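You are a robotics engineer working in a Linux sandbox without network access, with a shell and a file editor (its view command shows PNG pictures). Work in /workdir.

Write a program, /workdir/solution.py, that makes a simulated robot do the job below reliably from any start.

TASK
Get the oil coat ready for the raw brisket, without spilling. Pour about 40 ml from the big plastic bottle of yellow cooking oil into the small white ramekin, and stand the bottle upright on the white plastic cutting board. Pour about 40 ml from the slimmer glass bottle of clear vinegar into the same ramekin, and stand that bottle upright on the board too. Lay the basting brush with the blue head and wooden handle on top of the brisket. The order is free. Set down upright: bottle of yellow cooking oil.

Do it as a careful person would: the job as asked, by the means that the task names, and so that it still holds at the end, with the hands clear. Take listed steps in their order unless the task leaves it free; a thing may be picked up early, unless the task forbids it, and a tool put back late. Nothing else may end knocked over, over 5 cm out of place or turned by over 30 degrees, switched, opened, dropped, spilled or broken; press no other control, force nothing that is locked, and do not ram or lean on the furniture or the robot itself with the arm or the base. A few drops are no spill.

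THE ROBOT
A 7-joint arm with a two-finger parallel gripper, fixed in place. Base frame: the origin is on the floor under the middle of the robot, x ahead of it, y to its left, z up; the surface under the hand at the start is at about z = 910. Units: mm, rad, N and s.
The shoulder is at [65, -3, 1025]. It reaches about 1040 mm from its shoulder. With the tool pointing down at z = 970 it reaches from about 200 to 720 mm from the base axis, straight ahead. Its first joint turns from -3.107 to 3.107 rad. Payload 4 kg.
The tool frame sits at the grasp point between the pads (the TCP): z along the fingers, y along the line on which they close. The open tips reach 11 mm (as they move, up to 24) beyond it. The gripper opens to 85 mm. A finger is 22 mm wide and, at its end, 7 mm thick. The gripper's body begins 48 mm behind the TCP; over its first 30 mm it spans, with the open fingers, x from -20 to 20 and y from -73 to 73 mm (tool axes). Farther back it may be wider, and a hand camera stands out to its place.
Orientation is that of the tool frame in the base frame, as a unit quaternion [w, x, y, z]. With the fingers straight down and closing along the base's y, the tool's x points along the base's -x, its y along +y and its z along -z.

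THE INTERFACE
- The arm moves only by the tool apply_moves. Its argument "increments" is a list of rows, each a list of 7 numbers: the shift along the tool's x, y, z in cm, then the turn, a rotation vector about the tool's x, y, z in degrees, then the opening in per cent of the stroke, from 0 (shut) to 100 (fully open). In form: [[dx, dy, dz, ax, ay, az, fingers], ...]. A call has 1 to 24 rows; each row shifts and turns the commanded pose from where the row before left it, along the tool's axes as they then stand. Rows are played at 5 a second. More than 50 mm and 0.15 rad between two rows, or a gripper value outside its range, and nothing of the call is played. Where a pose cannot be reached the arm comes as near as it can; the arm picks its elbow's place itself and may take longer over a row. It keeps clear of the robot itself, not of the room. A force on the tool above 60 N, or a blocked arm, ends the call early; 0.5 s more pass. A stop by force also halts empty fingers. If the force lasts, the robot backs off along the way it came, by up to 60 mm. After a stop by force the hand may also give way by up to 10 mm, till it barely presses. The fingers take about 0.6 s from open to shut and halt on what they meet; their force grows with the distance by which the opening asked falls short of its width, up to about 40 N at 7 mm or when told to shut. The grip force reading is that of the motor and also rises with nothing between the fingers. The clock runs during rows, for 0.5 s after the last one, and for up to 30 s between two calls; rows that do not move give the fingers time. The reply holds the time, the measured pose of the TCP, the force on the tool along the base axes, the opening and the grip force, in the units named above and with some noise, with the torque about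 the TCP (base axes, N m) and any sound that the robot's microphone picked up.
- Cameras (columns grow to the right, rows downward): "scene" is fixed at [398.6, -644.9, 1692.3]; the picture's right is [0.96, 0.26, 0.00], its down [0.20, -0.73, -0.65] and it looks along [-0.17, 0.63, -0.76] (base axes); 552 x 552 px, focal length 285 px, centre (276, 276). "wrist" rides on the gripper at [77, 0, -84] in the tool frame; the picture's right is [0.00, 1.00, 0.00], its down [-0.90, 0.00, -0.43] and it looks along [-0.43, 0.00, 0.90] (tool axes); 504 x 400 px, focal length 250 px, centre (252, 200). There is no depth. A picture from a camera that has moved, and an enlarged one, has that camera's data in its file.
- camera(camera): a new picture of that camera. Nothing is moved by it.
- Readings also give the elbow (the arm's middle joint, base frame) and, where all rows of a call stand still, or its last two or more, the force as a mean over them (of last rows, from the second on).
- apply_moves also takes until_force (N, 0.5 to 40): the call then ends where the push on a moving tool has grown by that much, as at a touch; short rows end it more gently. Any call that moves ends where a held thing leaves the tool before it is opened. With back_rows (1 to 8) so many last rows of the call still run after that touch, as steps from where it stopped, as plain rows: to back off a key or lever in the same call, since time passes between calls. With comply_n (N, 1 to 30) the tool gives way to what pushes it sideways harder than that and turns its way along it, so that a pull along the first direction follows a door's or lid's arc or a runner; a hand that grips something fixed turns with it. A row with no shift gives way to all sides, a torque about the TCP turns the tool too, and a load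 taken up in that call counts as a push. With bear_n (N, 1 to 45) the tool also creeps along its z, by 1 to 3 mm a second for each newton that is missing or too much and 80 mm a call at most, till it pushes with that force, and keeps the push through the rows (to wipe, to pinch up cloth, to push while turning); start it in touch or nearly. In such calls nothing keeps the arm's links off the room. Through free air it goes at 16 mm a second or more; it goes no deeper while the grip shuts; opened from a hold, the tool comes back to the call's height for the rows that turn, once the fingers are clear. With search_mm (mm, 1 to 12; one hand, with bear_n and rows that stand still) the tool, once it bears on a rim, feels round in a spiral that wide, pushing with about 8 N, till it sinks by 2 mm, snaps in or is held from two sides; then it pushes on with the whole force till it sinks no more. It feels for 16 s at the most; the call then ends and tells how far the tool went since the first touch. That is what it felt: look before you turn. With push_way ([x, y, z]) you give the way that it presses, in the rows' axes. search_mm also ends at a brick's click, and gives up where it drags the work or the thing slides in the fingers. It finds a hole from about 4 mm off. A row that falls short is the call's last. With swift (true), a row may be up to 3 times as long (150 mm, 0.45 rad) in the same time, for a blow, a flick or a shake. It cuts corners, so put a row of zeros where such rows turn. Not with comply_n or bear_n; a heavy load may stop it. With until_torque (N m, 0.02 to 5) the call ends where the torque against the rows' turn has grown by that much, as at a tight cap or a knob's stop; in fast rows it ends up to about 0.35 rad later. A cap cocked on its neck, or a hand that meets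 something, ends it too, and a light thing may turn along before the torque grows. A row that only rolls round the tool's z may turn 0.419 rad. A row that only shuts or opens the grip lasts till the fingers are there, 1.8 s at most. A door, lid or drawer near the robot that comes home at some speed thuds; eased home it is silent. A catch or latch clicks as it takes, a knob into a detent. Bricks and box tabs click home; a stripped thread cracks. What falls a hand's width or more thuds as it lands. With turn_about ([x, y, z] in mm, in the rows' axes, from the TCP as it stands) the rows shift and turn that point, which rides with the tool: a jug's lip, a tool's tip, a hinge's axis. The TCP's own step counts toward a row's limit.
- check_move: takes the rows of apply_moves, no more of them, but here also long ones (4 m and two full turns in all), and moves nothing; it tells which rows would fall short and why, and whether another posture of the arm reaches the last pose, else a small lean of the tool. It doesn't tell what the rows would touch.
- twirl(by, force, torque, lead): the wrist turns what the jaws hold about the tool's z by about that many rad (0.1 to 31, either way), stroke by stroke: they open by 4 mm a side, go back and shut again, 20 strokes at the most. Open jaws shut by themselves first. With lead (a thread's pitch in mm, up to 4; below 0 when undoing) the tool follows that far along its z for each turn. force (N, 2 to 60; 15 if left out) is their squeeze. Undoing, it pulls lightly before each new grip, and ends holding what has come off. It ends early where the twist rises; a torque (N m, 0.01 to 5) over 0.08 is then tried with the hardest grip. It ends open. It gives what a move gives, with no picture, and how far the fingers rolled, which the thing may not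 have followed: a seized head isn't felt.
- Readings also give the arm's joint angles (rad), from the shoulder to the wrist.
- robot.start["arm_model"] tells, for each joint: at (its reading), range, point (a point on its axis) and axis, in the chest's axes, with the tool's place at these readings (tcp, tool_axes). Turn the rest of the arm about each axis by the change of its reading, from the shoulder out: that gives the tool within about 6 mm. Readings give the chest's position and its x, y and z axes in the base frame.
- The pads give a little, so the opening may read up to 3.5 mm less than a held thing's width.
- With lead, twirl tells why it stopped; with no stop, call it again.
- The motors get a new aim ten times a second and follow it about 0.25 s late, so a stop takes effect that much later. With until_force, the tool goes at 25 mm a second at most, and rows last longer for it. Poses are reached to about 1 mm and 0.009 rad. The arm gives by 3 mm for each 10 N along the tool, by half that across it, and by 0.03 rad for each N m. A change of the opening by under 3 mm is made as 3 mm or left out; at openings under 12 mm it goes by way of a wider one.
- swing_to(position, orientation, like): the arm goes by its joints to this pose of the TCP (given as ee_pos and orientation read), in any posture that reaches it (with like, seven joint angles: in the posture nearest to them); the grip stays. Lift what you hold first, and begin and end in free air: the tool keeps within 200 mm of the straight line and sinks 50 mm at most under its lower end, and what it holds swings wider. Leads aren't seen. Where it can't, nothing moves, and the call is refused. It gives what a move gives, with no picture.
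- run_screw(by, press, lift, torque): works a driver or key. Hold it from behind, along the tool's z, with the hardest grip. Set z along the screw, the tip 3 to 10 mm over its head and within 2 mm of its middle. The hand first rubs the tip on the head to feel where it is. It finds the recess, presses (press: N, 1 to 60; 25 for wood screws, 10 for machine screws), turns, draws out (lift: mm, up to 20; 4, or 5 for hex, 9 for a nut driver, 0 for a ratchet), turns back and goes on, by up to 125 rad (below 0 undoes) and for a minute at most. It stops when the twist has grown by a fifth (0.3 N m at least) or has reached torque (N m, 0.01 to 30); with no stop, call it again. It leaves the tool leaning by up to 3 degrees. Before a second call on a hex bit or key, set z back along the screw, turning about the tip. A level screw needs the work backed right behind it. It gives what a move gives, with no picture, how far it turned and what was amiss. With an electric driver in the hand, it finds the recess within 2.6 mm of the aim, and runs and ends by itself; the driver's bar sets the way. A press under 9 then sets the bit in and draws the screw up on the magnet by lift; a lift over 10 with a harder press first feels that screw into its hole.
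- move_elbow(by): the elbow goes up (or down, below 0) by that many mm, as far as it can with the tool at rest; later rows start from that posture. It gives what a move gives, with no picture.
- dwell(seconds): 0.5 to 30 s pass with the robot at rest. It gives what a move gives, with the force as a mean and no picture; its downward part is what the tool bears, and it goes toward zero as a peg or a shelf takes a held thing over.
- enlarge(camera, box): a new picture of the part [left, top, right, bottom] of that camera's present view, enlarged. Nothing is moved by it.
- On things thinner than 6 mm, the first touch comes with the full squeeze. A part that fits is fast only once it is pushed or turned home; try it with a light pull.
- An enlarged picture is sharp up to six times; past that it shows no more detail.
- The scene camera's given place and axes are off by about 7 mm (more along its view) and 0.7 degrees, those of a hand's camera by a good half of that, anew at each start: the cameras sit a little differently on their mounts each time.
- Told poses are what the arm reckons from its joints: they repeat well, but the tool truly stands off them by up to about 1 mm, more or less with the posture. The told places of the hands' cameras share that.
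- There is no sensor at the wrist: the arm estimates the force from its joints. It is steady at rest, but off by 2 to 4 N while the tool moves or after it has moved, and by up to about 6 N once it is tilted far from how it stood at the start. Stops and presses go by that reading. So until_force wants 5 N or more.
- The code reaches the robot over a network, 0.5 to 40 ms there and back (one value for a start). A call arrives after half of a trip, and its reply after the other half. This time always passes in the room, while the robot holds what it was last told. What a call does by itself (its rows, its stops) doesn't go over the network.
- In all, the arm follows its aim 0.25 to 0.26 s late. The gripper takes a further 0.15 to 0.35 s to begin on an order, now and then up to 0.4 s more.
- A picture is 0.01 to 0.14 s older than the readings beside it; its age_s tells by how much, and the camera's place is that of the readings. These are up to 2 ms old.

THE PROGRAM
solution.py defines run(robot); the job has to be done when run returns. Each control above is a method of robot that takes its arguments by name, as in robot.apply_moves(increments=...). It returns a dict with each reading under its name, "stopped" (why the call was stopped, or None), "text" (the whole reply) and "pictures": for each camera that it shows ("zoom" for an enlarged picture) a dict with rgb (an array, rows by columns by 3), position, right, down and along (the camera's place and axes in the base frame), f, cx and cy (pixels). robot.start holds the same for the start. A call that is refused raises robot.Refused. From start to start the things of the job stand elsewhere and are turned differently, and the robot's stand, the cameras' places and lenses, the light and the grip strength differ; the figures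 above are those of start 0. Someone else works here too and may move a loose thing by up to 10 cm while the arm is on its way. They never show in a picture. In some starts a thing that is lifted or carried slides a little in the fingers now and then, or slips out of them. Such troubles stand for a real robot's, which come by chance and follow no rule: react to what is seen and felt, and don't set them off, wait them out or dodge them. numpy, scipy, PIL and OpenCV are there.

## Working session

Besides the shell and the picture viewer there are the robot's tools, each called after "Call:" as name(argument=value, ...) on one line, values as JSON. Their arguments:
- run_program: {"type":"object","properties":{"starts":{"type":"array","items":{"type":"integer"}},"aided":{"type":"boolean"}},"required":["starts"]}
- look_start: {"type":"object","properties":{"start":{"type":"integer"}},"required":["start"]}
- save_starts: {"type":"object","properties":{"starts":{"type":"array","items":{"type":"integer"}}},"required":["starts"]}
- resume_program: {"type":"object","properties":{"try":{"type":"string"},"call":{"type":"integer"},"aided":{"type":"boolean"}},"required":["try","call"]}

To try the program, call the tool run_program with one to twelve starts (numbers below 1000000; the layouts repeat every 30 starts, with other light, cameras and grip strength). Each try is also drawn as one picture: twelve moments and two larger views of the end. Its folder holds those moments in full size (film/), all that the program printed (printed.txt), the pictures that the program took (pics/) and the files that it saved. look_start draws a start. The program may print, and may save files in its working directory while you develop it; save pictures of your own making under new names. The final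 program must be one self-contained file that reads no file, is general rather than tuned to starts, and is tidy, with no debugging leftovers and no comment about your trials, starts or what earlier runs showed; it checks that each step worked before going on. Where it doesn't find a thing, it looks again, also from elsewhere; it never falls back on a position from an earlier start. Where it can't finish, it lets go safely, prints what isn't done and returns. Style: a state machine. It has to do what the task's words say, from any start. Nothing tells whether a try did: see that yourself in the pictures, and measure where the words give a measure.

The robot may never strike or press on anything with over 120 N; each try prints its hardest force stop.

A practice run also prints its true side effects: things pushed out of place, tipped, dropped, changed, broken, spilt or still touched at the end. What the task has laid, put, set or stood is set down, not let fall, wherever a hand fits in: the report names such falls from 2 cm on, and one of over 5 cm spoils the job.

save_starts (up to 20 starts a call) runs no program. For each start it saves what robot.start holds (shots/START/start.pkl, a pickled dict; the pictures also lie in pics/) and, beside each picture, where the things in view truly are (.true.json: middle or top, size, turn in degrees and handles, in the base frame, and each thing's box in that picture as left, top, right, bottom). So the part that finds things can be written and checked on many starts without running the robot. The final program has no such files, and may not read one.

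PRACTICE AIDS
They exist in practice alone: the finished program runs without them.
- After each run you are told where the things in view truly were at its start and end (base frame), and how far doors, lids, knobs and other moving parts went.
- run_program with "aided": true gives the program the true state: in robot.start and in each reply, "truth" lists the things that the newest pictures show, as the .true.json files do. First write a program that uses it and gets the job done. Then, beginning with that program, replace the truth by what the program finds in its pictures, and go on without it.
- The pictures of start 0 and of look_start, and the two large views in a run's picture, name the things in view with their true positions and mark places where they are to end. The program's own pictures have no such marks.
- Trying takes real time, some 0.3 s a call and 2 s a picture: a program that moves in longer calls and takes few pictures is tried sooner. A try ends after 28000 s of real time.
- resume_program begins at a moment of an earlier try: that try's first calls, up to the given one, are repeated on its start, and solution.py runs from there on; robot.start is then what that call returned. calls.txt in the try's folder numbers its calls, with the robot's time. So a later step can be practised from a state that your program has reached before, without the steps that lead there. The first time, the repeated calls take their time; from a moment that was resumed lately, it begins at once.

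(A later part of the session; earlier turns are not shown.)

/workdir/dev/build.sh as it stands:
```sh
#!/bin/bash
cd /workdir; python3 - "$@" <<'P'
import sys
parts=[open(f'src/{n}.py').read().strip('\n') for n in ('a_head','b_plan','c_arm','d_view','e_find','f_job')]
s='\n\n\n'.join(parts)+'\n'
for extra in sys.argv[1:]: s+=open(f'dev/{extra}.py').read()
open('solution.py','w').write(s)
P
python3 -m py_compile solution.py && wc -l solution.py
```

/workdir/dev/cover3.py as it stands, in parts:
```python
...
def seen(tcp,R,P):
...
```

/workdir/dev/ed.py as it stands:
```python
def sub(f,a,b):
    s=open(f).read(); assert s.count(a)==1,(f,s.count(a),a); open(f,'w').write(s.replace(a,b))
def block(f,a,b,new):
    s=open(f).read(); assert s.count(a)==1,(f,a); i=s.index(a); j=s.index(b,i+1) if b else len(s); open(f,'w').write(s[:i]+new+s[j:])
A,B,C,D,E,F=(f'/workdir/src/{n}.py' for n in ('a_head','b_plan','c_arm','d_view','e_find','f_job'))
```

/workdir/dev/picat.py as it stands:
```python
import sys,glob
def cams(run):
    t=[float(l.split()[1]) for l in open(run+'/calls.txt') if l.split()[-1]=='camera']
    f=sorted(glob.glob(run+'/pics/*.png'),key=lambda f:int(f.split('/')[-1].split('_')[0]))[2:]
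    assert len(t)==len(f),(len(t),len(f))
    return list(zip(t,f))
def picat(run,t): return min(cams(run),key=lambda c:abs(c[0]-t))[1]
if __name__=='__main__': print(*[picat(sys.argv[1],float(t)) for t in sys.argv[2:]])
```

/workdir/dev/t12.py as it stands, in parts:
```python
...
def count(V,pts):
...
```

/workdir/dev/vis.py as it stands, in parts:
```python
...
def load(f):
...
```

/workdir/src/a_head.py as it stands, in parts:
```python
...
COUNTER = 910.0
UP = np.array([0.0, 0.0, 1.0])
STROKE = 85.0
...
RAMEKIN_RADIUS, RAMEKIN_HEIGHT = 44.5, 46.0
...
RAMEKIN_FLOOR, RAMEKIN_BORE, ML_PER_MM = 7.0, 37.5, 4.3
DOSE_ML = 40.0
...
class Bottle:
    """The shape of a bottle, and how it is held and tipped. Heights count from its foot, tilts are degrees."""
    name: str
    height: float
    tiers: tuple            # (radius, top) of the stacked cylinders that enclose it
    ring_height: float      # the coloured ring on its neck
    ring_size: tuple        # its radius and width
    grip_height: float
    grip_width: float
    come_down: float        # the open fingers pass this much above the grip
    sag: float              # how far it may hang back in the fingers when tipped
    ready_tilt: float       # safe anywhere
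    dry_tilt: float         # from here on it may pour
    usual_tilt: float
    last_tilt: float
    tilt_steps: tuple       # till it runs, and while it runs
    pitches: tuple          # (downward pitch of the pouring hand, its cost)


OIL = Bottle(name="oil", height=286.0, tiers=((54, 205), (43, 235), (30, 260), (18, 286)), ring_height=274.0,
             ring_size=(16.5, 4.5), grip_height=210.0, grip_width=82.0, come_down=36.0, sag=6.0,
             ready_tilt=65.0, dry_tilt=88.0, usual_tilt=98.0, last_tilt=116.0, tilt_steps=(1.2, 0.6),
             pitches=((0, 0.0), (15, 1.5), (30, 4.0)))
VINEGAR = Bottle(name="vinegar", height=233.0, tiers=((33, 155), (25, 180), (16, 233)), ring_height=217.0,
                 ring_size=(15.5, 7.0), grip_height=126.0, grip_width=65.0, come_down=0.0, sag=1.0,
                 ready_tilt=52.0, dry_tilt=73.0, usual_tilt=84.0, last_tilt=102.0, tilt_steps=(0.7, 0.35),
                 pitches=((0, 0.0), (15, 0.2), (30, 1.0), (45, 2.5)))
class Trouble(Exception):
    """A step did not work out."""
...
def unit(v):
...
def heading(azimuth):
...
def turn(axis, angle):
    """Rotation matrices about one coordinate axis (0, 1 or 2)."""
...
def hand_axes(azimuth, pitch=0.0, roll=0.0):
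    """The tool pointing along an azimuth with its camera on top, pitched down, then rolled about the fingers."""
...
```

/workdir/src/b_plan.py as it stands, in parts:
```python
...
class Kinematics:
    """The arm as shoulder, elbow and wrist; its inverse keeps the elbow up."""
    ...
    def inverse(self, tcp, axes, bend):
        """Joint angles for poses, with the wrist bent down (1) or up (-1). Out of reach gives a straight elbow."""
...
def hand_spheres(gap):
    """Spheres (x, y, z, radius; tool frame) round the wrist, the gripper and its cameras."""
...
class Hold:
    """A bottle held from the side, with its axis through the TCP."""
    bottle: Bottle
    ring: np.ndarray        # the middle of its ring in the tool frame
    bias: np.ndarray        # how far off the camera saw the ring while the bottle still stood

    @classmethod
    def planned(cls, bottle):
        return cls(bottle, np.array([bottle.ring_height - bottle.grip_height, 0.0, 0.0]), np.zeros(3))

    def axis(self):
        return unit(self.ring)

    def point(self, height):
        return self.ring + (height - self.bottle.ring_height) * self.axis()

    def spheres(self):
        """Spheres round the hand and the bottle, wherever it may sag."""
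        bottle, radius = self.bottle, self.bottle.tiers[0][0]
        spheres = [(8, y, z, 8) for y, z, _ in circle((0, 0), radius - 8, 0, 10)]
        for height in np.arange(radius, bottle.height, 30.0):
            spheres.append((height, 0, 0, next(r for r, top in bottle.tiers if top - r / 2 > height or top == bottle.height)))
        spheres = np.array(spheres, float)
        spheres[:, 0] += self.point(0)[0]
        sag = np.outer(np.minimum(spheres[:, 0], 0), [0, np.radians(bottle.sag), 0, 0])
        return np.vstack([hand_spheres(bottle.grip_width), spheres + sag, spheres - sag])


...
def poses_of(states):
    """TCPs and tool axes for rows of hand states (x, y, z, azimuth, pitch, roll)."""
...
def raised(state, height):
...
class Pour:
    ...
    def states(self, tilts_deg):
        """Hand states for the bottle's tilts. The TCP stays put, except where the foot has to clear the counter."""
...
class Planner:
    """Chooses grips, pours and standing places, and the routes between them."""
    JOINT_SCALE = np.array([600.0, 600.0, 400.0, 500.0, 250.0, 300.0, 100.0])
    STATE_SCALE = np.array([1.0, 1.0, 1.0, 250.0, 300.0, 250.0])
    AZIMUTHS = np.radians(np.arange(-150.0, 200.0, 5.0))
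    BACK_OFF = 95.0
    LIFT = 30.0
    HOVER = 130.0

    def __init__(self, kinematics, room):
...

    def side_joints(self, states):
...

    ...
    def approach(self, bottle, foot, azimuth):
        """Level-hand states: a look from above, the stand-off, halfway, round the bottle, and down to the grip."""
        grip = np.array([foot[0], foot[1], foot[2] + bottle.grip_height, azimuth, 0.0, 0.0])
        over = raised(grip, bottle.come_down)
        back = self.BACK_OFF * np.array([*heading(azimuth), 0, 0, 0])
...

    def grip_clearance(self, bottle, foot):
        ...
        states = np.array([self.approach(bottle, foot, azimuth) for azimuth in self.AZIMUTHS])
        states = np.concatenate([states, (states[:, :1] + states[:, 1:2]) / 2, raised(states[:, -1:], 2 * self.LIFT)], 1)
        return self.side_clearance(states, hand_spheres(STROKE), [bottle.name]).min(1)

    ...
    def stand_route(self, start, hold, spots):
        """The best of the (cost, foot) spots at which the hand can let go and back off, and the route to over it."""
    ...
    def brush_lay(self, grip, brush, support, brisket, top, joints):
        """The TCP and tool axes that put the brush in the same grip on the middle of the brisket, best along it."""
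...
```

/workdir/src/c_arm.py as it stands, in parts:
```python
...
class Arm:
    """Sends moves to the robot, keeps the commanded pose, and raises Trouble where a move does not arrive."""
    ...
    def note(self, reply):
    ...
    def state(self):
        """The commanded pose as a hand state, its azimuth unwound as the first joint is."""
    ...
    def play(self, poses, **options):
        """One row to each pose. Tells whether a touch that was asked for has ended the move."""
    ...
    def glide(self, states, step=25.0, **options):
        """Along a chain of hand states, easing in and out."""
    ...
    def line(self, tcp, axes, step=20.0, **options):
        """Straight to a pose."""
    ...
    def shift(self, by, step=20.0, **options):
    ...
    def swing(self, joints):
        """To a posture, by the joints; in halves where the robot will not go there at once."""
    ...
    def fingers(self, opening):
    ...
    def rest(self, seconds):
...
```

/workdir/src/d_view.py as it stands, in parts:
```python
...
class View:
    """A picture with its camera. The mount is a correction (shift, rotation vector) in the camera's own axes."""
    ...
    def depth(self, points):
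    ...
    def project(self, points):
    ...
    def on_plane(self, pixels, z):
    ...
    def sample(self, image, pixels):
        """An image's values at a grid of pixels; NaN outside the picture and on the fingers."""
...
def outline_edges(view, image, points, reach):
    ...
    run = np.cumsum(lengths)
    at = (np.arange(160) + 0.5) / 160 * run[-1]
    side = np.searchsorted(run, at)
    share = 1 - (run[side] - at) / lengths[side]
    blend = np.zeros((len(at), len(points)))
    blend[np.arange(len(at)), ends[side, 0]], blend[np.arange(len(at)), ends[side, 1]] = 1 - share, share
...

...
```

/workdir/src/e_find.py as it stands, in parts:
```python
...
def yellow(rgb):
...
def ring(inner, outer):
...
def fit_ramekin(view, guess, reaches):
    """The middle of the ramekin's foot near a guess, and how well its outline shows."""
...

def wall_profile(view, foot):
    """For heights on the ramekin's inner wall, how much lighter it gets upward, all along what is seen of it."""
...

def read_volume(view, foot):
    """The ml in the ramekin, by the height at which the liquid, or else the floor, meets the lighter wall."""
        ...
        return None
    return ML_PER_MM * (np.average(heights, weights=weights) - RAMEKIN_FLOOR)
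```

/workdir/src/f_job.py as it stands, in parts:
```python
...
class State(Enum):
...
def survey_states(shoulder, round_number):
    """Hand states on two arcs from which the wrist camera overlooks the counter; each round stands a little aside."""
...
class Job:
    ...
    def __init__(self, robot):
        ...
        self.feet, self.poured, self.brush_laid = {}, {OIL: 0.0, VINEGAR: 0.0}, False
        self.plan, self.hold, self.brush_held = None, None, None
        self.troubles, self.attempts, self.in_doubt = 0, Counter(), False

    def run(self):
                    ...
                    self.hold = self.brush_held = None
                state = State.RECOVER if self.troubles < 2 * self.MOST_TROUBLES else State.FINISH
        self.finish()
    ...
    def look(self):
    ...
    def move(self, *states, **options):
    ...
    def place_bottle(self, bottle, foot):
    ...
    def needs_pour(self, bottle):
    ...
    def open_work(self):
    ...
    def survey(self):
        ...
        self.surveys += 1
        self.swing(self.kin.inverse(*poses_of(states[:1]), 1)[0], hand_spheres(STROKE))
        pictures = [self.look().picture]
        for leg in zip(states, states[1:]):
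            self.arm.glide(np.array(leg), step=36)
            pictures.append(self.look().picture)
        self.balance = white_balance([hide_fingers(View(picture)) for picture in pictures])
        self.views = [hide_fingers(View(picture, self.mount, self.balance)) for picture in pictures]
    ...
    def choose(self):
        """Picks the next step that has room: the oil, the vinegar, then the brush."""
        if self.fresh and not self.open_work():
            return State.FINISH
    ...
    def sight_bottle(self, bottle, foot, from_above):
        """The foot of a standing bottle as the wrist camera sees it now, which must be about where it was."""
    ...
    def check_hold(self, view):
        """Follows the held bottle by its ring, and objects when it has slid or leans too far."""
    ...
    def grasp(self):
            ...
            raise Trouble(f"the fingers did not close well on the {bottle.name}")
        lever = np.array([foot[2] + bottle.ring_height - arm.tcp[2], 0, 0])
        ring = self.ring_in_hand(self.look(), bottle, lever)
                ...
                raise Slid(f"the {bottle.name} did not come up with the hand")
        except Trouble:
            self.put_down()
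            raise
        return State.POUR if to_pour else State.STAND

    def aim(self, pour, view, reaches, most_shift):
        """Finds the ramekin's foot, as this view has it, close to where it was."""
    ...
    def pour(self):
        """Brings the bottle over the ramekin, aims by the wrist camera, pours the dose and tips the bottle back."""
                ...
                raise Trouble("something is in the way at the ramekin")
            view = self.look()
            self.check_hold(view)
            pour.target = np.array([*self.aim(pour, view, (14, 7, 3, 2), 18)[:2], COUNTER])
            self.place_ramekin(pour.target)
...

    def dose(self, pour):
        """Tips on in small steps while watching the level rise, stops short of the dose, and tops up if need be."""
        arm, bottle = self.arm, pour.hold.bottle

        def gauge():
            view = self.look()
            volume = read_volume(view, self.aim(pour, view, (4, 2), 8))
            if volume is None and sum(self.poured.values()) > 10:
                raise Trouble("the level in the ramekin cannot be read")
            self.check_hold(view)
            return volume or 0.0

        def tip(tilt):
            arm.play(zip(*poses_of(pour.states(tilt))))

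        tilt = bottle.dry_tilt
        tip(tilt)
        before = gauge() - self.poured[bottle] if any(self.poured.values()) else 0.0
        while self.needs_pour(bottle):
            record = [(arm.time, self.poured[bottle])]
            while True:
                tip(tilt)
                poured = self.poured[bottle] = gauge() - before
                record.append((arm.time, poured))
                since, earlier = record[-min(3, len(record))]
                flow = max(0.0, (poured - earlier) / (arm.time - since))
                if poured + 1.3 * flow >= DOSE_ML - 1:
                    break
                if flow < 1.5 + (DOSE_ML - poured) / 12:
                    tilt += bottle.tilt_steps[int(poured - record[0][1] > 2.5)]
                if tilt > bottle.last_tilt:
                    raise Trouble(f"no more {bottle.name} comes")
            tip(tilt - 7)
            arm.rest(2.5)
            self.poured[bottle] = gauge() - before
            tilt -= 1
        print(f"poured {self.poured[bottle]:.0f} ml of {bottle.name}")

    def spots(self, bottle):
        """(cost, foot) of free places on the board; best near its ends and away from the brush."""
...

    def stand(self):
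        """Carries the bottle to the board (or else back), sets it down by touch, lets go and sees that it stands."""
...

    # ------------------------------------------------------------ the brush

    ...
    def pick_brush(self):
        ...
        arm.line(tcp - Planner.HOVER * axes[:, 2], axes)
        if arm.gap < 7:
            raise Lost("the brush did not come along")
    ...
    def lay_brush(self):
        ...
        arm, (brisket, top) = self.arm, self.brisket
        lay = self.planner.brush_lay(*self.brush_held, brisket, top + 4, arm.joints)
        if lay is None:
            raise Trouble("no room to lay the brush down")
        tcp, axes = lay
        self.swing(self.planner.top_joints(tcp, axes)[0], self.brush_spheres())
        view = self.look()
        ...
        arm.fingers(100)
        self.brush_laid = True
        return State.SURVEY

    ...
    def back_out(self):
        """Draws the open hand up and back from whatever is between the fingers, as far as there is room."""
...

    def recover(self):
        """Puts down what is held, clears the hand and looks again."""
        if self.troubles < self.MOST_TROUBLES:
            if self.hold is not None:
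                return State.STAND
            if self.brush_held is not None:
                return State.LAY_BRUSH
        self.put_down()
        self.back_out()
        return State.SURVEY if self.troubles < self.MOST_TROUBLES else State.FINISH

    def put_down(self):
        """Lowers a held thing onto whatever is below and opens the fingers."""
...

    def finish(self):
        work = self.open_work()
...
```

View /workdir/dev/m.png

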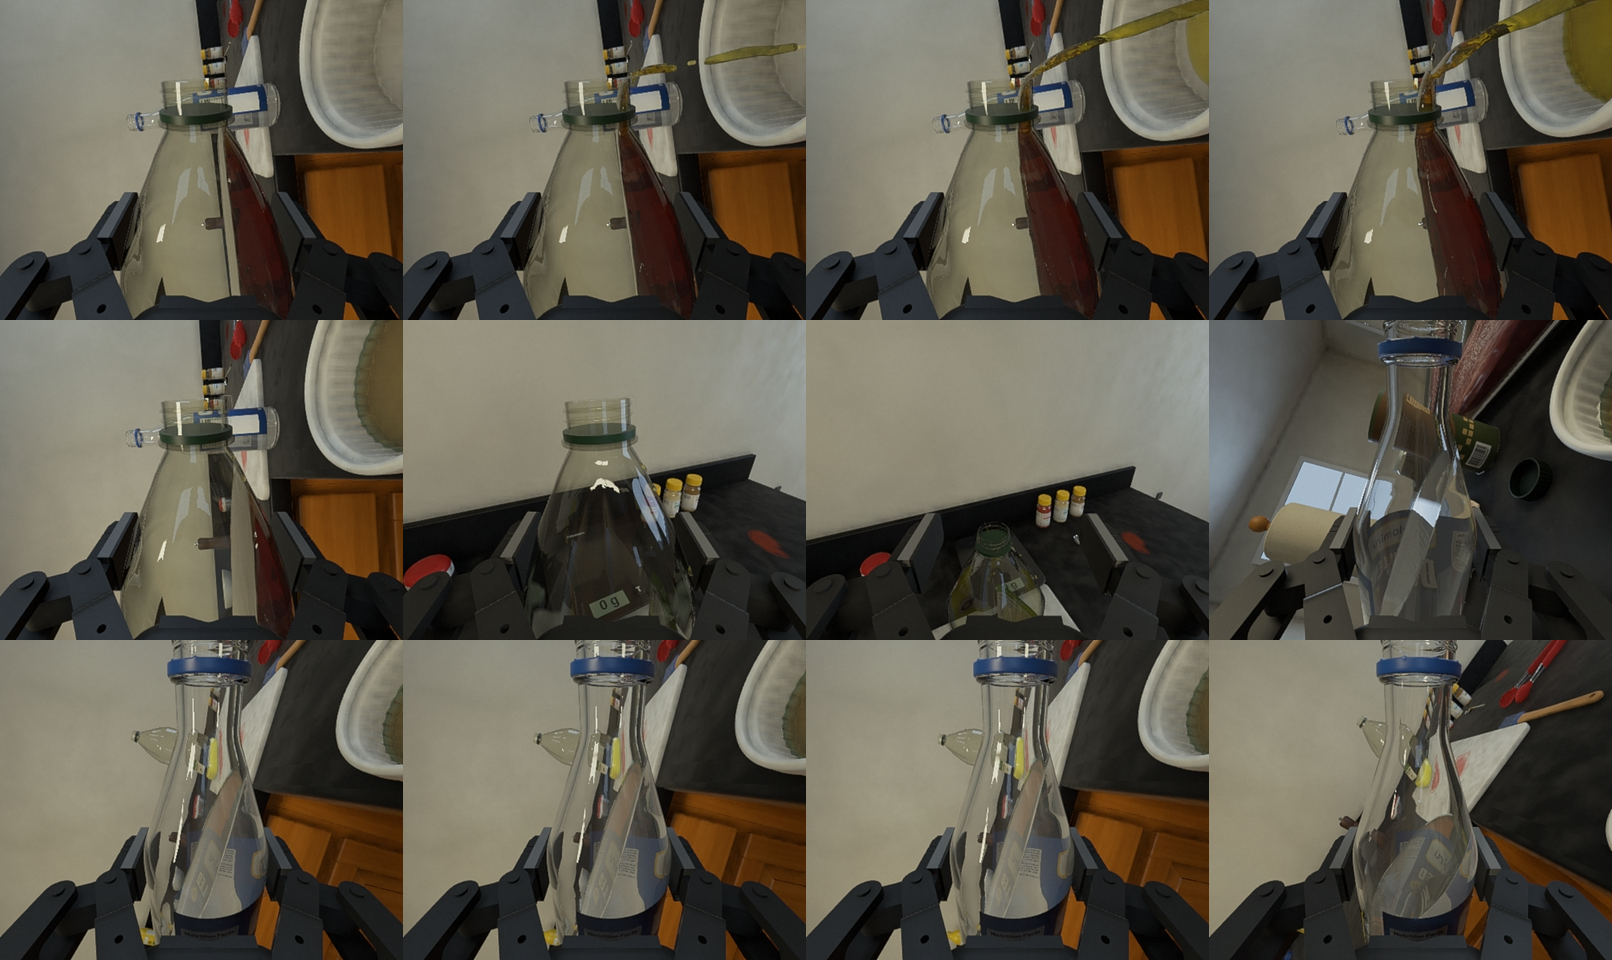

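```bash
cd /workdir && python3 - <<'X'
import sys; sys.path.insert(0,'dev')
from ed import *
# outline sampling only where visible
block(D,'    at = (np.arange(160) + 0.5)','    blend = np.zeros','''    at = np.linspace(0, run[-1], int(min(run[-1], 6000)), endpoint=False)
    side = np.searchsorted(run, at)
    share = 1 - (run[side] - at) / lengths[side]
    places = pixels[ends[side, 0]] + share[:, None] * sides[side]
    inside = np.flatnonzero(np.all((places > 0) & (places < view.size), axis=1))
    chosen = np.r_[0, inside[::len(inside) // 160 + 1]]
    at, side, share = at[chosen], side[chosen], share[chosen]
''')
sub(B,'''    """A bottle held from the side, with its axis through the TCP."""
''','''    """A bottle held from the side. Where it leans in the fingers, it does so about their lower edges."""
    PIVOT = np.array([-22.0, 0.0, 0.0])
''')
sub(B,'return unit(self.ring)','return unit(self.ring - self.PIVOT)')
sub(B,'''        grip = np.array([foot[0], foot[1], foot[2] + bottle.grip_height, azimuth, 0.0, 0.0])
''','''        grip = np.array([*(foot + bottle.grip_height * UP - bottle.grip_short * heading(azimuth)), azimuth, 0.0, 0.0])
''')
sub(B,'raised(states[:, -1:], 2 * self.LIFT)','raised(states[:, -1:], self.RISE)')
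sub(B,'    LIFT = 30.0\n','    LIFT = 30.0\n    RISE = 60.0\n')
sub(B,'np.array([bottle.ring_height - bottle.grip_height, 0.0, 0.0])','np.array([bottle.ring_height - bottle.grip_height, 0.0, bottle.grip_short])')
sub(B,'PIVOT = np.array([-22.0, 0.0, 0.0])','PIVOT = 22.0')
sub(B,'return unit(self.ring - self.PIVOT)','return unit([self.ring[0] + self.PIVOT, self.ring[1], 0.0])')
sub(A,'''    come_down: float ''','''    grip_short: float       # the TCP stops this far short of its axis
    come_down: float ''')
sub(A,'grip_width=82.0, come_down=36.0, sag=6.0,\n             ready_tilt','grip_width=82.0, grip_short=3.0, come_down=36.0,\n             sag=6.0, ready_tilt')
sub(A,'grip_width=65.0, come_down=0.0, sag=1.0,\n                 ready_tilt','grip_width=65.0, grip_short=-2.0, come_down=0.0,\n                 sag=1.0, ready_tilt')
sub(A,'tilt_steps=(1.2, 0.6)','tilt_steps=(0.65, 0.3)'); sub(A,'tilt_steps=(0.7, 0.35)','tilt_steps=(0.5, 0.25)')
block(E,'def wall_profile','def read_volume','''def inner_wall(view, foot, image, heights):
    """An image's values round the ramekin's inner wall, a row for each height; NaN where it is not seen."""
    wall = foot + RAMEKIN_BORE * heading(np.radians(np.arange(0.0, 360.0, 1.5))) + heights[:, None, None] * UP
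    sight = view.position - wall
    at_rim = wall + sight * ((foot[2] + RAMEKIN_HEIGHT - wall[..., 2]) / sight[..., 2])[..., None]
    values = view.sample(image, view.project(wall))
    values[(np.linalg.norm((at_rim - foot)[..., :2], axis=-1) > RAMEKIN_BORE - 1) | (view.depth(wall) < 15)] = np.nan
    return values


def oil_shows(view, foot):
    """Whether a stream or a pool of oil shows in the ramekin."""
    return np.sum(inner_wall(view, foot, yellow(view.rgb), np.arange(1.0, 44.0)) > 0.35) > 15


def wall_profile(view, foot):
    """For heights on the ramekin's inner wall, how much lighter it gets upward, all along what is seen of it."""
    heights = np.arange(1.0, 36.0, 0.25)
    tone = inner_wall(view, foot, np.log(view.rgb[..., 2] + 5), heights)
    rise = np.ma.masked_invalid(tone[8:] - tone[:-8])
    profile = np.where(rise.count(1) >= 12, np.ma.median(rise, axis=1).filled(0), 0)
    return heights[4:-4], ndimage.gaussian_filter1d(profile, 1.5)


''')
sub(E,'return ML_PER_MM * (np.average(heights, weights=weights) - RAMEKIN_FLOOR)','return ML_PER_MM * max(0.0, np.average(heights, weights=weights) - RAMEKIN_FLOOR)')
sub(F,'''        self.swing(self.kin.inverse(*poses_of(states[:1]), 1)[0], hand_spheres(STROKE))
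        pictures = [self.look().picture]
        for leg in zip(states, states[1:]):
            self.arm.glide(np.array(leg), step=36)
            pictures.append(self.look().picture)
''','''        postures = self.kin.inverse(*poses_of(states), 1)
        self.swing(postures[0], hand_spheres(STROKE))
        pictures = [self.look().picture]
        for posture in postures[1:]:
            self.arm.swing(posture)
            pictures.append(self.look().picture)
''')
sub(F,'lever = np.array([foot[2] + bottle.ring_height - arm.tcp[2], 0, 0])','lever = np.array([foot[2] + bottle.ring_height - arm.tcp[2], 0, bottle.grip_short])')
sub(F,'''        except Trouble:
            self.put_down()
            raise
''','''        except Trouble:
            self.touch_down(0, Planner.LIFT + 10)
            self.hold = None
            raise
''')
block(F,'    def dose','    def spots','''    def dose(self, pour):
        """Tips on in small steps while watching the level rise, stops short of the dose, and tops up if need be."""
        arm, bottle = self.arm, pour.hold.bottle

        def gauge(tilt):
            arm.play(zip(*poses_of(pour.states(tilt))))
            view = self.look()
            foot = self.aim(view, (4, 2), 8)
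            volume = read_volume(view, foot)
            if volume is None and sum(self.poured.values()) > 10:
                raise Trouble("the level in the ramekin cannot be read")
            self.check_hold(view)
            return volume or 0.0, not any(self.poured.values()) and oil_shows(view, foot)

        tilt = bottle.dry_tilt
        before = gauge(tilt)[0] - self.poured[bottle] if any(self.poured.values()) else 0.0
        while self.needs_pour(bottle):
            record, running = [(arm.time, self.poured[bottle])], False
            while True:
                volume, stream = gauge(tilt)
                poured = self.poured[bottle] = max(0.0, volume - before)
                since, earlier = record[-min(2, len(record))]
                flow = max(0.0, (poured - earlier) / (arm.time - since), (poured - record[-1][1]) / (arm.time - record[-1][0]))
                record.append((arm.time, poured))
                running = running or stream or poured > record[0][1] + 2
                if poured + 1.1 * flow >= DOSE_ML - 0.5:
                    break
                if flow < 1.0 + (DOSE_ML - poured) / 12:
                    tilt += bottle.tilt_steps[int(running)]
                if tilt > bottle.last_tilt:
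                    raise Trouble(f"no more {bottle.name} comes")
            arm.play(zip(*poses_of(pour.states(tilt - 5))))
            arm.rest(1.5)
            self.poured[bottle] = gauge(tilt - 5)[0] - before
            tilt -= 1.5
        print(f"poured {self.poured[bottle]:.0f} ml of {bottle.name}")

''')
sub(F,'def aim(self, pour, view,','def aim(self, view,'); sub(F,'self.aim(pour, view, (14','self.aim(view, (14')
block(F,'    def stand(self)','    # ------------------------------------------------------------ the brush','''    def touch_down(self, quickly, slowly):
        """Lowers the held thing till it bears on something."""
        if not (quickly > 0 and self.arm.shift(-quickly * UP, step=5, until_force=5)
                or self.arm.shift(-slowly * UP, step=1.7, until_force=5)):
            self.arm.shift((max(0, quickly) + slowly) * UP)
            raise Trouble("the held thing did not touch down")

    def stand(self):
        """Carries the bottle to the board (or else back), sets it down by touch, lets go and sees that it stands."""
        arm, hold, bottle = self.arm, self.hold, self.hold.bottle
        self.attempts["set down"] += 1
        for spots in [self.spots(bottle), [(0.0, self.feet[bottle])]][self.attempts["set down"] > 2:]:
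            foot, route = self.planner.stand_route(arm.state(), hold, spots)
            if route is not None:
                break
        else:
            raise Trouble(f"no room to stand the {bottle.name}")
        arm.glide(route)
        with suppress(Trouble):
            self.check_hold(self.look())
        self.move([*route[-1, :5], -np.clip(hold.axis()[1], -0.25, 0.25)])
        self.touch_down((arm.tcp + arm.axes @ hold.point(0) - foot)[2] - 10, 30)
        foot = np.array([*(arm.tcp + arm.axes @ hold.point(0))[:2], foot[2]])
        self.hold, self.attempts["set down"], azimuth = None, 0, route[-1, 3]
        arm.fingers(100)
        self.place_bottle(bottle, foot)
        arm.shift(Planner.RISE * UP, step=8)
        self.move(self.planner.approach(bottle, foot, azimuth)[0], step=15)
        self.place_bottle(bottle, self.sight_bottle(bottle, foot, from_above=True))
        if bottle is OIL:
            self.faces = azimuth
        return State.SURVEY if self.in_doubt else State.CHOOSE

''')
block(F,'    def recover','    def finish','''    def recover(self):
        """Puts down what is held, clears the hand and looks again."""
        if self.hold is not None or self.brush_held is not None:
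            if self.attempts["set down"] >= 5:
                return State.FINISH
            return State.STAND if self.hold is not None else State.LAY_BRUSH
        self.arm.fingers(100)
        self.back_out()
        return State.SURVEY if self.troubles < self.MOST_TROUBLES else State.FINISH

''')
sub(F,'''        """Picks the next step that has room: the oil, the vinegar, then the brush."""
        if self.fresh and not self.open_work():''','''        """Picks the next step that has room: the oil, the vinegar, then the brush."""
        if self.fresh and not self.open_work() or self.troubles >= self.MOST_TROUBLES:''')
sub(F,'state = State.RECOVER if self.troubles < 2 * self.MOST_TROUBLES else State.FINISH','state = State.RECOVER if self.troubles < self.MOST_TROUBLES + 8 else State.FINISH')
sub(F,'''        lay = self.planner.brush_lay(*self.brush_held, brisket, top + 4, arm.joints)
        if lay is None:
            raise Trouble("no room to lay the brush down")
        tcp, axes = lay
''','''        self.attempts["set down"] += 1
        lay = self.planner.brush_lay(*self.brush_held, brisket, top + 4, arm.joints)
        if self.attempts["set down"] > 2:
            lay = self.brush_held[0]
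        if lay is None:
            raise Trouble("no room to lay the brush down")
        tcp, axes = lay
''')
sub(F,'''        self.brush_held = None
        arm.fingers(45)''','''        self.brush_held, self.attempts["set down"] = None, 0
        arm.fingers(45)''')
sub(F,'''        self.brush_laid = True
''','')
sub(F,'''        view = self.look()
        if arm.gap < 7:''','''        if arm.gap < 7:''')
X
cat > dev/t15.py <<'E'
exec(open('/workdir/dev/vis.py').read())
from picat import cams
run=sys.argv[1]; D=pickle.load(open(run+'/looks.pkl','rb')); C=cams(run)
for d,(t,f) in zip(D,C):
    if d['state']=='pour' and abs(d['axes'][2,0])<0.35:
        v=View(load(f),d['mount'],d['balance']); t0=time.time(); foot,ag=fit_ramekin(v,d['ramekin'],(14,7,3,2)); foot2,ag2=fit_ramekin(v,d['ramekin'],(4,2))
        print(t,d['bottle'],foot-d['ramekin'],round(ag,2),foot2-d['ramekin'],round(ag2,2),read_volume(v,foot2),np.sum(inner_wall(v,foot2,yellow(v.rgb),np.arange(1.,44))>0.35),round(time.time()-t0,2))
E
python3 dev/t15.py runs/019_start3
```

```text
102.9 oil [ 0.6  -1.83  1.98] 1.0 [ 0.6  -1.84  1.98] 1.0 None 0 0.06
104.4 oil [-0.16 -0.39  1.87] 1.0 [-0.16 -0.39  1.87] 1.0 None 0 0.06
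105.3 oil [ 0.07 -0.38  1.78] 1.0 [ 0.08 -0.37  1.78] 1.0 None 0 0.06
106.1 oil [-0.18 -1.32  2.08] 1.0 [-0.18 -1.31  2.07] 1.0 None 0 0.06
106.9 oil [-0.27 -1.13  1.85] 1.0 [-0.27 -1.1   1.83] 1.0 None 0 0.06
107.7 oil [-0.28 -1.44  1.79] 1.0 [-0.27 -1.35  1.74] 1.0 None 0 0.06
108.5 oil [-0.23 -1.33  1.73] 1.0 [-0.23 -1.37  1.75] 1.0 None 0 0.06
109.3 oil [-0.22 -1.53  1.88] 1.0 [-0.22 -1.56  1.89] 1.0 None 0 0.06
110.2 oil [-0.13 -1.83  1.83] 1.0 [-0.13 -1.78  1.81] 1.0 None 0 0.06
111.0 oil [-0.06 -1.61  1.78] 1.0 [-0.07 -1.6   1.78] 1.0 None 0 0.06
111.8 oil [-0.14 -2.01  1.73] 1.0 [-0.14 -1.99  1.72] 1.0 None 154 0.06
112.6 oil [-0.25 -2.06  1.75] 0.99 [-0.25 -2.05  1.75] 0.98 0.0 283 0.07
113.4 oil [-0.41 -2.47  1.64] 0.95 [-0.41 -2.39  1.6 ] 0.96 31.25599589467009 762 0.06
117.2 oil [-0.18 -1.52  1.81] 1.0 [-0.18 -1.47  1.78] 1.0 58.57991566218797 0 0.06
240.2 vinegar [-4.94  3.08  3.75] 1.0 [-4.95  3.09  3.76] 1.0 58.21218776971618 0 0.08
360.7 vinegar [-0.13 -3.66  3.54] 1.0 [-0.14 -3.66  3.55] 1.0 59.13911666051291 0 0.1
361.5 vinegar [-0.19 -1.25  3.09] 1.0 [-0.18 -1.21  3.07] 1.0 58.415507612143095 0 0.1
362.3 vinegar [-0.18 -1.25  3.04] 1.0 [-0.17 -1.22  3.03] 1.0 58.69564072010382 0 0.09
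363.2 vinegar [-0.22 -1.34  2.84] 1.0 [-0.21 -1.3   2.81] 1.0 58.64355413134744 0 0.1
364.0 vinegar [-0.16 -1.35  2.95] 1.0 [-0.17 -1.37  2.96] 1.0 58.91857661211529 0 0.1
364.8 vinegar [-0.13 -1.25  2.81] 1.0 [-0.12 -1.22  2.79] 1.0 58.885330692111005 0 0.09
365.7 vinegar [-0.37 -1.46  2.85] 1.0 [-0.38 -1.49  2.87] 1.0 58.9015993681929 0 0.07
```

```bash
cd /workdir && python3 - <<'X'
import sys; sys.path.insert(0,'dev')
from ed import *
sub(F,'''            pour.target = np.array([*self.aim(view, (14, 7, 3, 2), 18)[:2], COUNTER])
''','''            rim = self.aim(view, (14, 7, 3, 2), 18) + RAMEKIN_HEIGHT * UP
            pour.target = view.on_plane(view.project(rim), COUNTER + RAMEKIN_HEIGHT) - RAMEKIN_HEIGHT * UP
''')
sub(F,'foot = self.aim(view, (4, 2), 8)','foot = self.aim(view, (5, 2), 12)')
X
cat > dev/dump.py <<'E'


def run(robot):
    """Practice measurement: empties the ramekin onto the counter, so that the report gives the amount that was in it."""
    kin=Kinematics(robot.start) if 'arm_model' in robot.start else None
    arm=Arm(robot,kin)
    r=robot.camera(camera='scene'); T={t['name']:t for t in r['truth']}
    c=np.array(T['rub bowl']['centre'] if 'rub bowl' in T else RAM,float); print(c)
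    az=np.arctan2(c[1],c[0]); axes=hand_axes(az,np.pi/2); side=axes[:,1]
    tcp=np.array([*(c+41*side)[:2],COUNTER+54])
    q=np.roll(Rotation.from_matrix(axes).as_quat(),1)
    arm.note(robot.swing_to(position=(tcp+330*UP).tolist(),orientation=q.tolist(),like=[az,0.1,0,1.3,0,1.7,0])); arm.aim=arm.tcp,arm.axes
    arm.line(tcp+120*UP,axes); r=robot.camera(camera='wrist')
    arm.opening=25.; arm.line(tcp,axes,step=8); arm.fingers(0); print(arm.gap)
    arm.shift(110*UP,step=8)
    for k in (1,2,3):
        arm.line(arm.aim[0],axes@turn(1,-k*0.58)); arm.rest(2)
    arm.rest(10); robot.camera(camera='wrist'); robot.camera(camera='scene')
RAM=[461,22,933]
E
dev/build.sh dump; awk '$2>174 && $2<224' runs/019_start3/calls.txt
```

```text
1527 solution.py
124 174.9 s apply_moves
125 174.9 s camera
126 176.7 s apply_moves
127 176.7 s camera
128 178.4 s apply_moves
129 178.4 s camera
130 180.2 s apply_moves
131 180.2 s camera
132 181.9 s apply_moves
133 181.9 s camera
134 183.6 s apply_moves
135 183.7 s camera
136 185.4 s apply_moves
137 185.4 s camera
138 187.1 s apply_moves
139 187.1 s camera
140 222.5 s swing_to
141 222.5 s camera
```

Call:
resume_program(try="019_start3", call=99, aided=true)

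```text
start 3: the program crashed; ended at 144 s after 2 calls; force stops 0; side effects: none; picture: runs/020_start3/film.png
truly, at the start (base frame, mm): bottle of cooking oil middle [576.0, 161.0, 1053.0], turned 60.0 degrees; rub bowl middle [461.0, 22.0, 933.0], turned 118.0 degrees; meat board top [500.0, 490.0, 921.0], turned 90.0 degrees; bottle of vinegar middle [490.0, 263.0, 1026.0], turned 90.0 degrees; basting brush middle [650.0, 300.0, 916.0], turned 90.0 degrees; raw beef brisket middle [635.0, -221.0, 932.0]; plastic board middle [500.0, 490.0, 915.0], turned 90.0 degrees
truly, at the end (base frame, mm): bottle of cooking oil middle [469.0, 564.0, 1064.0], turned 112.0 degrees; rub bowl middle [461.0, 22.0, 933.0], turned 119.0 degrees; meat board top [500.0, 490.0, 921.0], turned 90.0 degrees; bottle of vinegar middle [490.0, 263.0, 1026.0], turned 90.0 degrees; basting brush middle [650.0, 300.0, 916.0], turned 90.0 degrees; raw beef brisket middle [635.0, -221.0, 932.0]
truly, parts that move: salt dial turns from -90 (shut) to 120 (open) degrees: 0 at the start, 0 to 0 on the way, 0 at the end; utensil drawer slides from 0 (shut) to 385 (open) mm: 0 at the start, 0 to 0 on the way, 0 at the end; kitchen scale tare button slides from 0 (shut) to 2 (open) mm: -0 at the start, -0 to -0 on the way, -0 at the end; dial turns from 0 (shut) to 355 (open) degrees: 0 at the start, 0 to 0 on the way, 0 at the end; head of the pepper mill turns from 0 (shut) to 3600 (open) degrees: -0 at the start, -0 to -0 on the way, -0 at the end
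[461.  22. 933.]
Traceback (most recent call last):
  File "solution.py", line 1520, in run
    arm.note(robot.swing_to(position=(tcp+330*UP).tolist(),orientation=q.tolist(),like=[az,0.1,0,1.3,0,1.7,0])); arm.aim=arm.tcp,arm.axes
             ~~~~~~~~~~~~~~^^^^^^^^^^^^^^^^^^^^^^^^^^^^^^^^^^^^^^^^^^^^^^^^^^^^^^^^^^^^^^^^^^^^^^^^^^^^^^^^^^^
Refused: it found no way there; nothing moved
```

```bash
cd /workdir && python3 - <<'X'
s=open('dev/dump.py').read()
a=s.index('    q=np.roll'); b=s.index('    arm.line(tcp+120')
s=s[:a]+'''    k0=Kinematics(pickle.load(open('/workdir/shots/3/start.pkl','rb'))) if kin is None else kin; arm.kin=k0
    arm.shift(40*UP)
    for q in (survey_states(k0.shoulder,0)[2],np.array([*(tcp+340*UP),az,np.pi/2,0])): arm.swing(k0.inverse(*poses_of(q[None]),1)[0])
'''+s[b:]
open('dev/dump.py','w').write(s.replace('RAM=[461','import pickle\nRAM=[461'))
X
dev/build.sh dump
```

```text
1529 solution.py
```

Call:
resume_program(try="019_start3", call=99, aided=true)

```text
start 3: the program crashed; ended at 155 s after 7 calls; force stops 0; side effects: none; picture: runs/021_start3/film.png
truly, at the start (base frame, mm): bottle of cooking oil middle [576.0, 161.0, 1053.0], turned 60.0 degrees; rub bowl middle [461.0, 22.0, 933.0], turned 118.0 degrees; meat board top [500.0, 490.0, 921.0], turned 90.0 degrees; bottle of vinegar middle [490.0, 263.0, 1026.0], turned 90.0 degrees; basting brush middle [650.0, 300.0, 916.0], turned 90.0 degrees; raw beef brisket middle [635.0, -221.0, 932.0]; plastic board middle [500.0, 490.0, 915.0], turned 90.0 degrees
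truly, at the end (base frame, mm): bottle of cooking oil middle [469.0, 564.0, 1064.0], turned 112.0 degrees; rub bowl middle [461.0, 22.0, 933.0], turned 119.0 degrees; meat board top [500.0, 490.0, 921.0], turned 90.0 degrees; bottle of vinegar middle [490.0, 263.0, 1026.0], turned 90.0 degrees; basting brush middle [650.0, 300.0, 916.0], turned 90.0 degrees; raw beef brisket middle [635.0, -221.0, 932.0]; salt dial middle [649.0, -42.0, 1066.0], turned to 0.0 degrees (shut -90.0, open 120.0)
truly, parts that move: salt dial turns from -90 (shut) to 120 (open) degrees: 0 at the start, 0 to 0 on the way, 0 at the end
[461.  22. 933.]
Traceback (most recent call last):
  File "solution.py", line 1521, in run
    for q in (survey_states(k0.shoulder,0)[2],np.array([*(tcp+340*UP),az,np.pi/2,0])): arm.swing(k0.inverse(*poses_of(q[None]),1)[0])
                                                                                       ~~~~~~~~~^^^^^^^^^^^^^^^^^^^^^^^^^^^^^^^^^^^^^
  File "solution.py", line 581, in swing
    return self.swing(joints)
           ~~~~~~~~~~^^^^^^^^
  File "solution.py", line 580, in swing
    self.swing((self.joints + joints) / 2)
    ~~~~~~~~~~^^^^^^^^^^^^^^^^^^^^^^^^^^^^
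  File "solution.py", line 579, in swing
    raise Trouble("a swing was refused") from None
<run_path>.Trouble: a swing was refused
```

```bash
cd /workdir && sed -i 's/np.array(\[\*(tcp+340\*UP),az,np.pi\/2,0\])/np.array([*(tcp+[-60,-60,300]),az,np.pi\/2,0]),np.array([*(tcp+200*UP),az,np.pi\/2,0])/' dev/dump.py && dev/build.sh dump && python3 -c "
exec(open('dev/vis.py').read())
k=Kinematics(pickle.load(open('shots/3/start.pkl','rb'))); print(k.upper,k.fore,k.hand)
for t in ([400,3,1264],[460,63,1164],[460,63,1304]): print(k.inverse(*poses_of(np.array([[*t,0.05,np.pi/2,0]])),1))"
```

```text
1529 solution.py
420.751648838124 314.3596984347708 309.50016155084637
[[ 0.01  0.13  0.    1.01 -0.    2.    0.04]]
[[ 0.16  0.22  0.    1.23  0.    1.69 -0.11]]
[[ 0.16  0.4   0.    0.48  0.    2.26 -0.11]]
```

Call:
resume_program(try="019_start3", call=99, aided=true)

```text
start 3: the program crashed; ended at 173 s after 13 calls; force stops 0; side effects: rub bowl was pushed out of place; rub bowl is still touched; picture: runs/022_start3/film.png
truly, at the start (base frame, mm): bottle of cooking oil middle [576.0, 161.0, 1053.0], turned 60.0 degrees; rub bowl middle [461.0, 22.0, 933.0], turned 118.0 degrees; meat board top [500.0, 490.0, 921.0], turned 90.0 degrees; bottle of vinegar middle [490.0, 263.0, 1026.0], turned 90.0 degrees; basting brush middle [650.0, 300.0, 916.0], turned 90.0 degrees; raw beef brisket middle [635.0, -221.0, 932.0]; plastic board middle [500.0, 490.0, 915.0], turned 90.0 degrees
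truly, at the end (base frame, mm): bottle of cooking oil middle [469.0, 564.0, 1064.0], turned 112.0 degrees; rub bowl middle [442.0, 20.0, 1045.0], turned 117.0 degrees; meat board top [500.0, 490.0, 921.0], turned 90.0 degrees; bottle of vinegar middle [490.0, 263.0, 1026.0], turned 90.0 degrees; basting brush middle [650.0, 300.0, 916.0], turned 90.0 degrees; raw beef brisket middle [635.0, -221.0, 932.0]; salt dial middle [649.0, -42.0, 1066.0], turned to 0.0 degrees (shut -90.0, open 120.0); green oil cap middle [567.0, 32.0, 916.0], turned 90.0 degrees; salt canister middle [650.0, -40.0, 989.0], turned 90.0 degrees; used paper towel middle [711.0, 63.0, 923.0], its own corners [[666.0, 149.0, 911.0], [654.0, 71.0, 938.0], [764.0, 61.0, 936.0], [781.0, 102.0, 910.0]], 61% lying open; grey baking sheet middle [617.0, -228.0, 919.0], turned 89.0 degrees; pepper lid middle [847.0, -84.0, 1039.0], turned 55.0 degrees; jar of black pepper middle [847.0, -84.0, 977.0], turned 55.0 degrees; paper towel on the roll middle [891.0, 92.0, 1066.0], its own corners [[967.0, 129.0, 930.0], [987.0, 108.0, 1200.0], [843.0, 148.0, 1201.0], [843.0, 148.0, 930.0]], 5% lying open
truly, parts that move: salt dial turns from -90 (shut) to 120 (open) degrees: 0 at the start, 0 to 0 on the way, 0 at the end
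[461.  22. 933.]
7.1
Traceback (most recent call last):
  File "solution.py", line 1526, in run
    arm.line(arm.aim[0],axes@turn(1,-k*0.58)); arm.rest(2)
    ~~~~~~~~^^^^^^^^^^^^^^^^^^^^^^^^^^^^^^^^^
  File "solution.py", line 566, in line
    return any(self.play(poses[first:first + 24], **options) for first in range(0, count, 24))
  File "solution.py", line 566, in <genexpr>
    return any(self.play(poses[first:first + 24], **options) for first in range(0, count, 24))
               ~~~~~~~~~^^^^^^^^^^^^^^^^^^^^^^^^^^^^^^^^^^^^
  File "solution.py", line 536, in play
    raise Trouble("a pose was out of reach")
<run_path>.Trouble: a pose was out of reach
```

```bash
cd /workdir && tail -5 runs/022_start3/calls.txt; cat > dev/dump2.py <<'E'


def run(robot):
    arm=Arm(robot,None); arm.opening=0.; axes=hand_axes(0.05,np.pi/2)
    arm.line(arm.tcp+[60,0,60],axes)
    for k in (1,2,3,3.3):
        arm.line(arm.aim[0]+[35,15,20],axes@turn(1,k*0.58)); arm.rest(2)
    arm.rest(10); robot.camera(camera='wrist'); robot.camera(camera='scene')
E
dev/build.sh dump2
```

```text
108 165.0 s apply_moves
109 168.3 s apply_moves
110 170.1 s apply_moves
111 172.6 s dwell
112 173.3 s apply_moves
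1516 solution.py
```

Call:
resume_program(try="022_start3", call=109, aided=true)

```text
start 3: the program ran to its end; ended at 198 s after 12 calls; force stops 0; side effects: rub bowl tipped; spilled 55 ml or g; rub bowl was pushed out of place; rub bowl is still touched; something was spilt; picture: runs/023_start3/film.png
truly, at the start (base frame, mm): bottle of cooking oil middle [576.0, 161.0, 1053.0], turned 60.0 degrees; rub bowl middle [461.0, 22.0, 933.0], turned 118.0 degrees; meat board top [500.0, 490.0, 921.0], turned 90.0 degrees; bottle of vinegar middle [490.0, 263.0, 1026.0], turned 90.0 degrees; basting brush middle [650.0, 300.0, 916.0], turned 90.0 degrees; raw beef brisket middle [635.0, -221.0, 932.0]; plastic board middle [500.0, 490.0, 915.0], turned 90.0 degrees
truly, at the end (base frame, mm): bottle of cooking oil middle [469.0, 564.0, 1064.0], turned 112.0 degrees; rub bowl middle [693.0, 84.0, 1225.0], turned 80.0 degrees; meat board top [500.0, 490.0, 921.0], turned 90.0 degrees; bottle of vinegar middle [490.0, 263.0, 1026.0], turned 90.0 degrees; basting brush middle [650.0, 300.0, 916.0], turned 90.0 degrees; raw beef brisket middle [635.0, -221.0, 932.0]; salt dial middle [649.0, -42.0, 1066.0], turned to 0.0 degrees (shut -90.0, open 120.0); salt canister middle [650.0, -40.0, 989.0], turned 90.0 degrees; paper towel on the roll middle [891.0, 92.0, 1066.0], its own corners [[967.0, 129.0, 930.0], [987.0, 108.0, 1200.0], [843.0, 148.0, 1201.0], [843.0, 148.0, 930.0]], 5% lying open; pepper lid middle [847.0, -84.0, 1039.0], turned 55.0 degrees; roll of paper towels middle [892.0, 120.0, 1069.0], turned 90.0 degrees; used paper towel middle [710.0, 63.0, 923.0], its own corners [[667.0, 150.0, 910.0], [654.0, 71.0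, 937.0], [764.0, 61.0, 936.0], [781.0, 102.0, 910.0]], 61% lying open; paper towel on the roll middle [911.0, 133.0, 1067.0], its own corners [[844.0, 149.0, 930.0], [843.0, 148.0, 1201.0], [902.0, 65.0, 1204.0], [897.0, 64.0, 933.0]], 3% lying open; jar of black pepper middle [847.0, -84.0, 977.0], turned 55.0 degrees; wooden towel holder middle [892.0, 120.0, 1089.0], turned 115.0 degrees; grey baking sheet middle [617.0, -228.0, 919.0], turned 89.0 degrees
truly, parts that move: salt dial turns from -90 (shut) to 120 (open) degrees: 0 at the start, 0 to 0 on the way, 0 at the end
```

```bash
cd /workdir && dev/build.sh log
```

```text
1565 solution.py
```

Call:
run_program(starts=[3,25], aided=true)

```text
start 3: the program ran to its end; ended at 537 s after 461 calls; force stops 0; side effects: none; picture: runs/024_start3/film.png
truly, at the start (base frame, mm): bottle of cooking oil middle [576.0, 161.0, 1053.0], turned 60.0 degrees; rub bowl middle [461.0, 22.0, 933.0], turned 118.0 degrees; meat board top [500.0, 490.0, 921.0], turned 90.0 degrees; bottle of vinegar middle [490.0, 263.0, 1026.0], turned 90.0 degrees; basting brush middle [650.0, 300.0, 916.0], turned 90.0 degrees; raw beef brisket middle [635.0, -221.0, 932.0]; plastic board middle [500.0, 490.0, 915.0], turned 90.0 degrees
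truly, at the end (base frame, mm): bottle of cooking oil middle [494.0, 589.0, 1064.0], turned 64.0 degrees; rub bowl middle [461.0, 22.0, 933.0], turned 119.0 degrees; meat board top [500.0, 490.0, 921.0], turned 90.0 degrees; bottle of vinegar middle [433.0, 425.0, 1037.0], turned 103.0 degrees; basting brush middle [650.0, 300.0, 916.0], turned 90.0 degrees; raw beef brisket middle [635.0, -221.0, 932.0]
truly, parts that move: salt dial turns from -90 (shut) to 120 (open) degrees: 0 at the start, 0 to 0 on the way, 0 at the end; kitchen scale tare button slides from 0 (shut) to 2 (open) mm: -0 at the start, -0 to -0 on the way, -0 at the end; dial turns from 0 (shut) to 355 (open) degrees: 0 at the start, 0 to 0 on the way, 0 at the end; head of the pepper mill turns from 0 (shut) to 3600 (open) degrees: -0 at the start, -0 to -0 on the way, -0 at the end; corner drawer slides from 0 (shut) to 425 (open) mm: 0 at the start, 0 to 0 on the way, 0 at the end
poured 42 ml of oil
POUR: the level in the ramekin cannot be read
POUR: the level in the ramekin cannot be read
POUR: the level in the ramekin cannot be read
Not done: pour the vinegar; lay the brush on the brisket

start 25: the program ran to its end; ended at 500 s after 350 calls; force stops 0; side effects: none; picture: runs/024_start25/film.png
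truly, at the start (base frame, mm): bottle of cooking oil middle [576.0, 261.0, 1053.0], turned 60.0 degrees; rub bowl middle [459.0, 97.0, 933.0], turned 178.0 degrees; meat board top [500.0, 590.0, 921.0], turned 90.0 degrees; bottle of vinegar middle [447.0, 329.0, 1026.0], turned 85.0 degrees; basting brush middle [650.0, 400.0, 916.0], turned 90.0 degrees; raw beef brisket middle [635.0, -121.0, 932.0]; salt dial middle [649.0, 58.0, 1066.0], turned to 0.0 degrees (shut -90.0, open 120.0); green oil cap middle [567.0, 132.0, 916.0], turned 90.0 degrees; salt canister middle [650.0, 60.0, 989.0], turned 90.0 degrees
truly, at the end (base frame, mm): bottle of cooking oil middle [450.0, 699.0, 1064.0], turned 69.0 degrees; rub bowl middle [459.0, 97.0, 933.0], turned 178.0 degrees; meat board top [500.0, 590.0, 921.0], turned 90.0 degrees; bottle of vinegar middle [438.0, 525.0, 1037.0], turned 85.0 degrees; basting brush middle [650.0, 400.0, 916.0], turned 90.0 degrees; raw beef brisket middle [635.0, -121.0, 932.0]
truly, parts that move: salt dial turns from -90 (shut) to 120 (open) degrees: 0 at the start, 0 to 0 on the way, 0 at the end; utensil drawer slides from 0 (shut) to 385 (open) mm: 0 at the start, 0 to 0 on the way, 0 at the end; head of the pepper mill turns from 0 (shut) to 3600 (open) degrees: -0 at the start, -0 to -0 on the way, -0 at the end; dial turns from 0 (shut) to 355 (open) degrees: 0 at the start, 0 to 0 on the way, 0 at the end; kitchen scale tare button slides from 0 (shut) to 2 (open) mm: -0 at the start, -0 to -0 on the way, -0 at the end; corner drawer slides from 0 (shut) to 425 (open) mm: 0 at the start, 0 to 0 on the way, 0 at the end
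poured 47 ml of oil
POUR: the ramekin is not where it was expected
POUR: the ramekin is not where it was expected
POUR: the level in the ramekin cannot be read
Not done: pour the vinegar; lay the brush on the brisket
```

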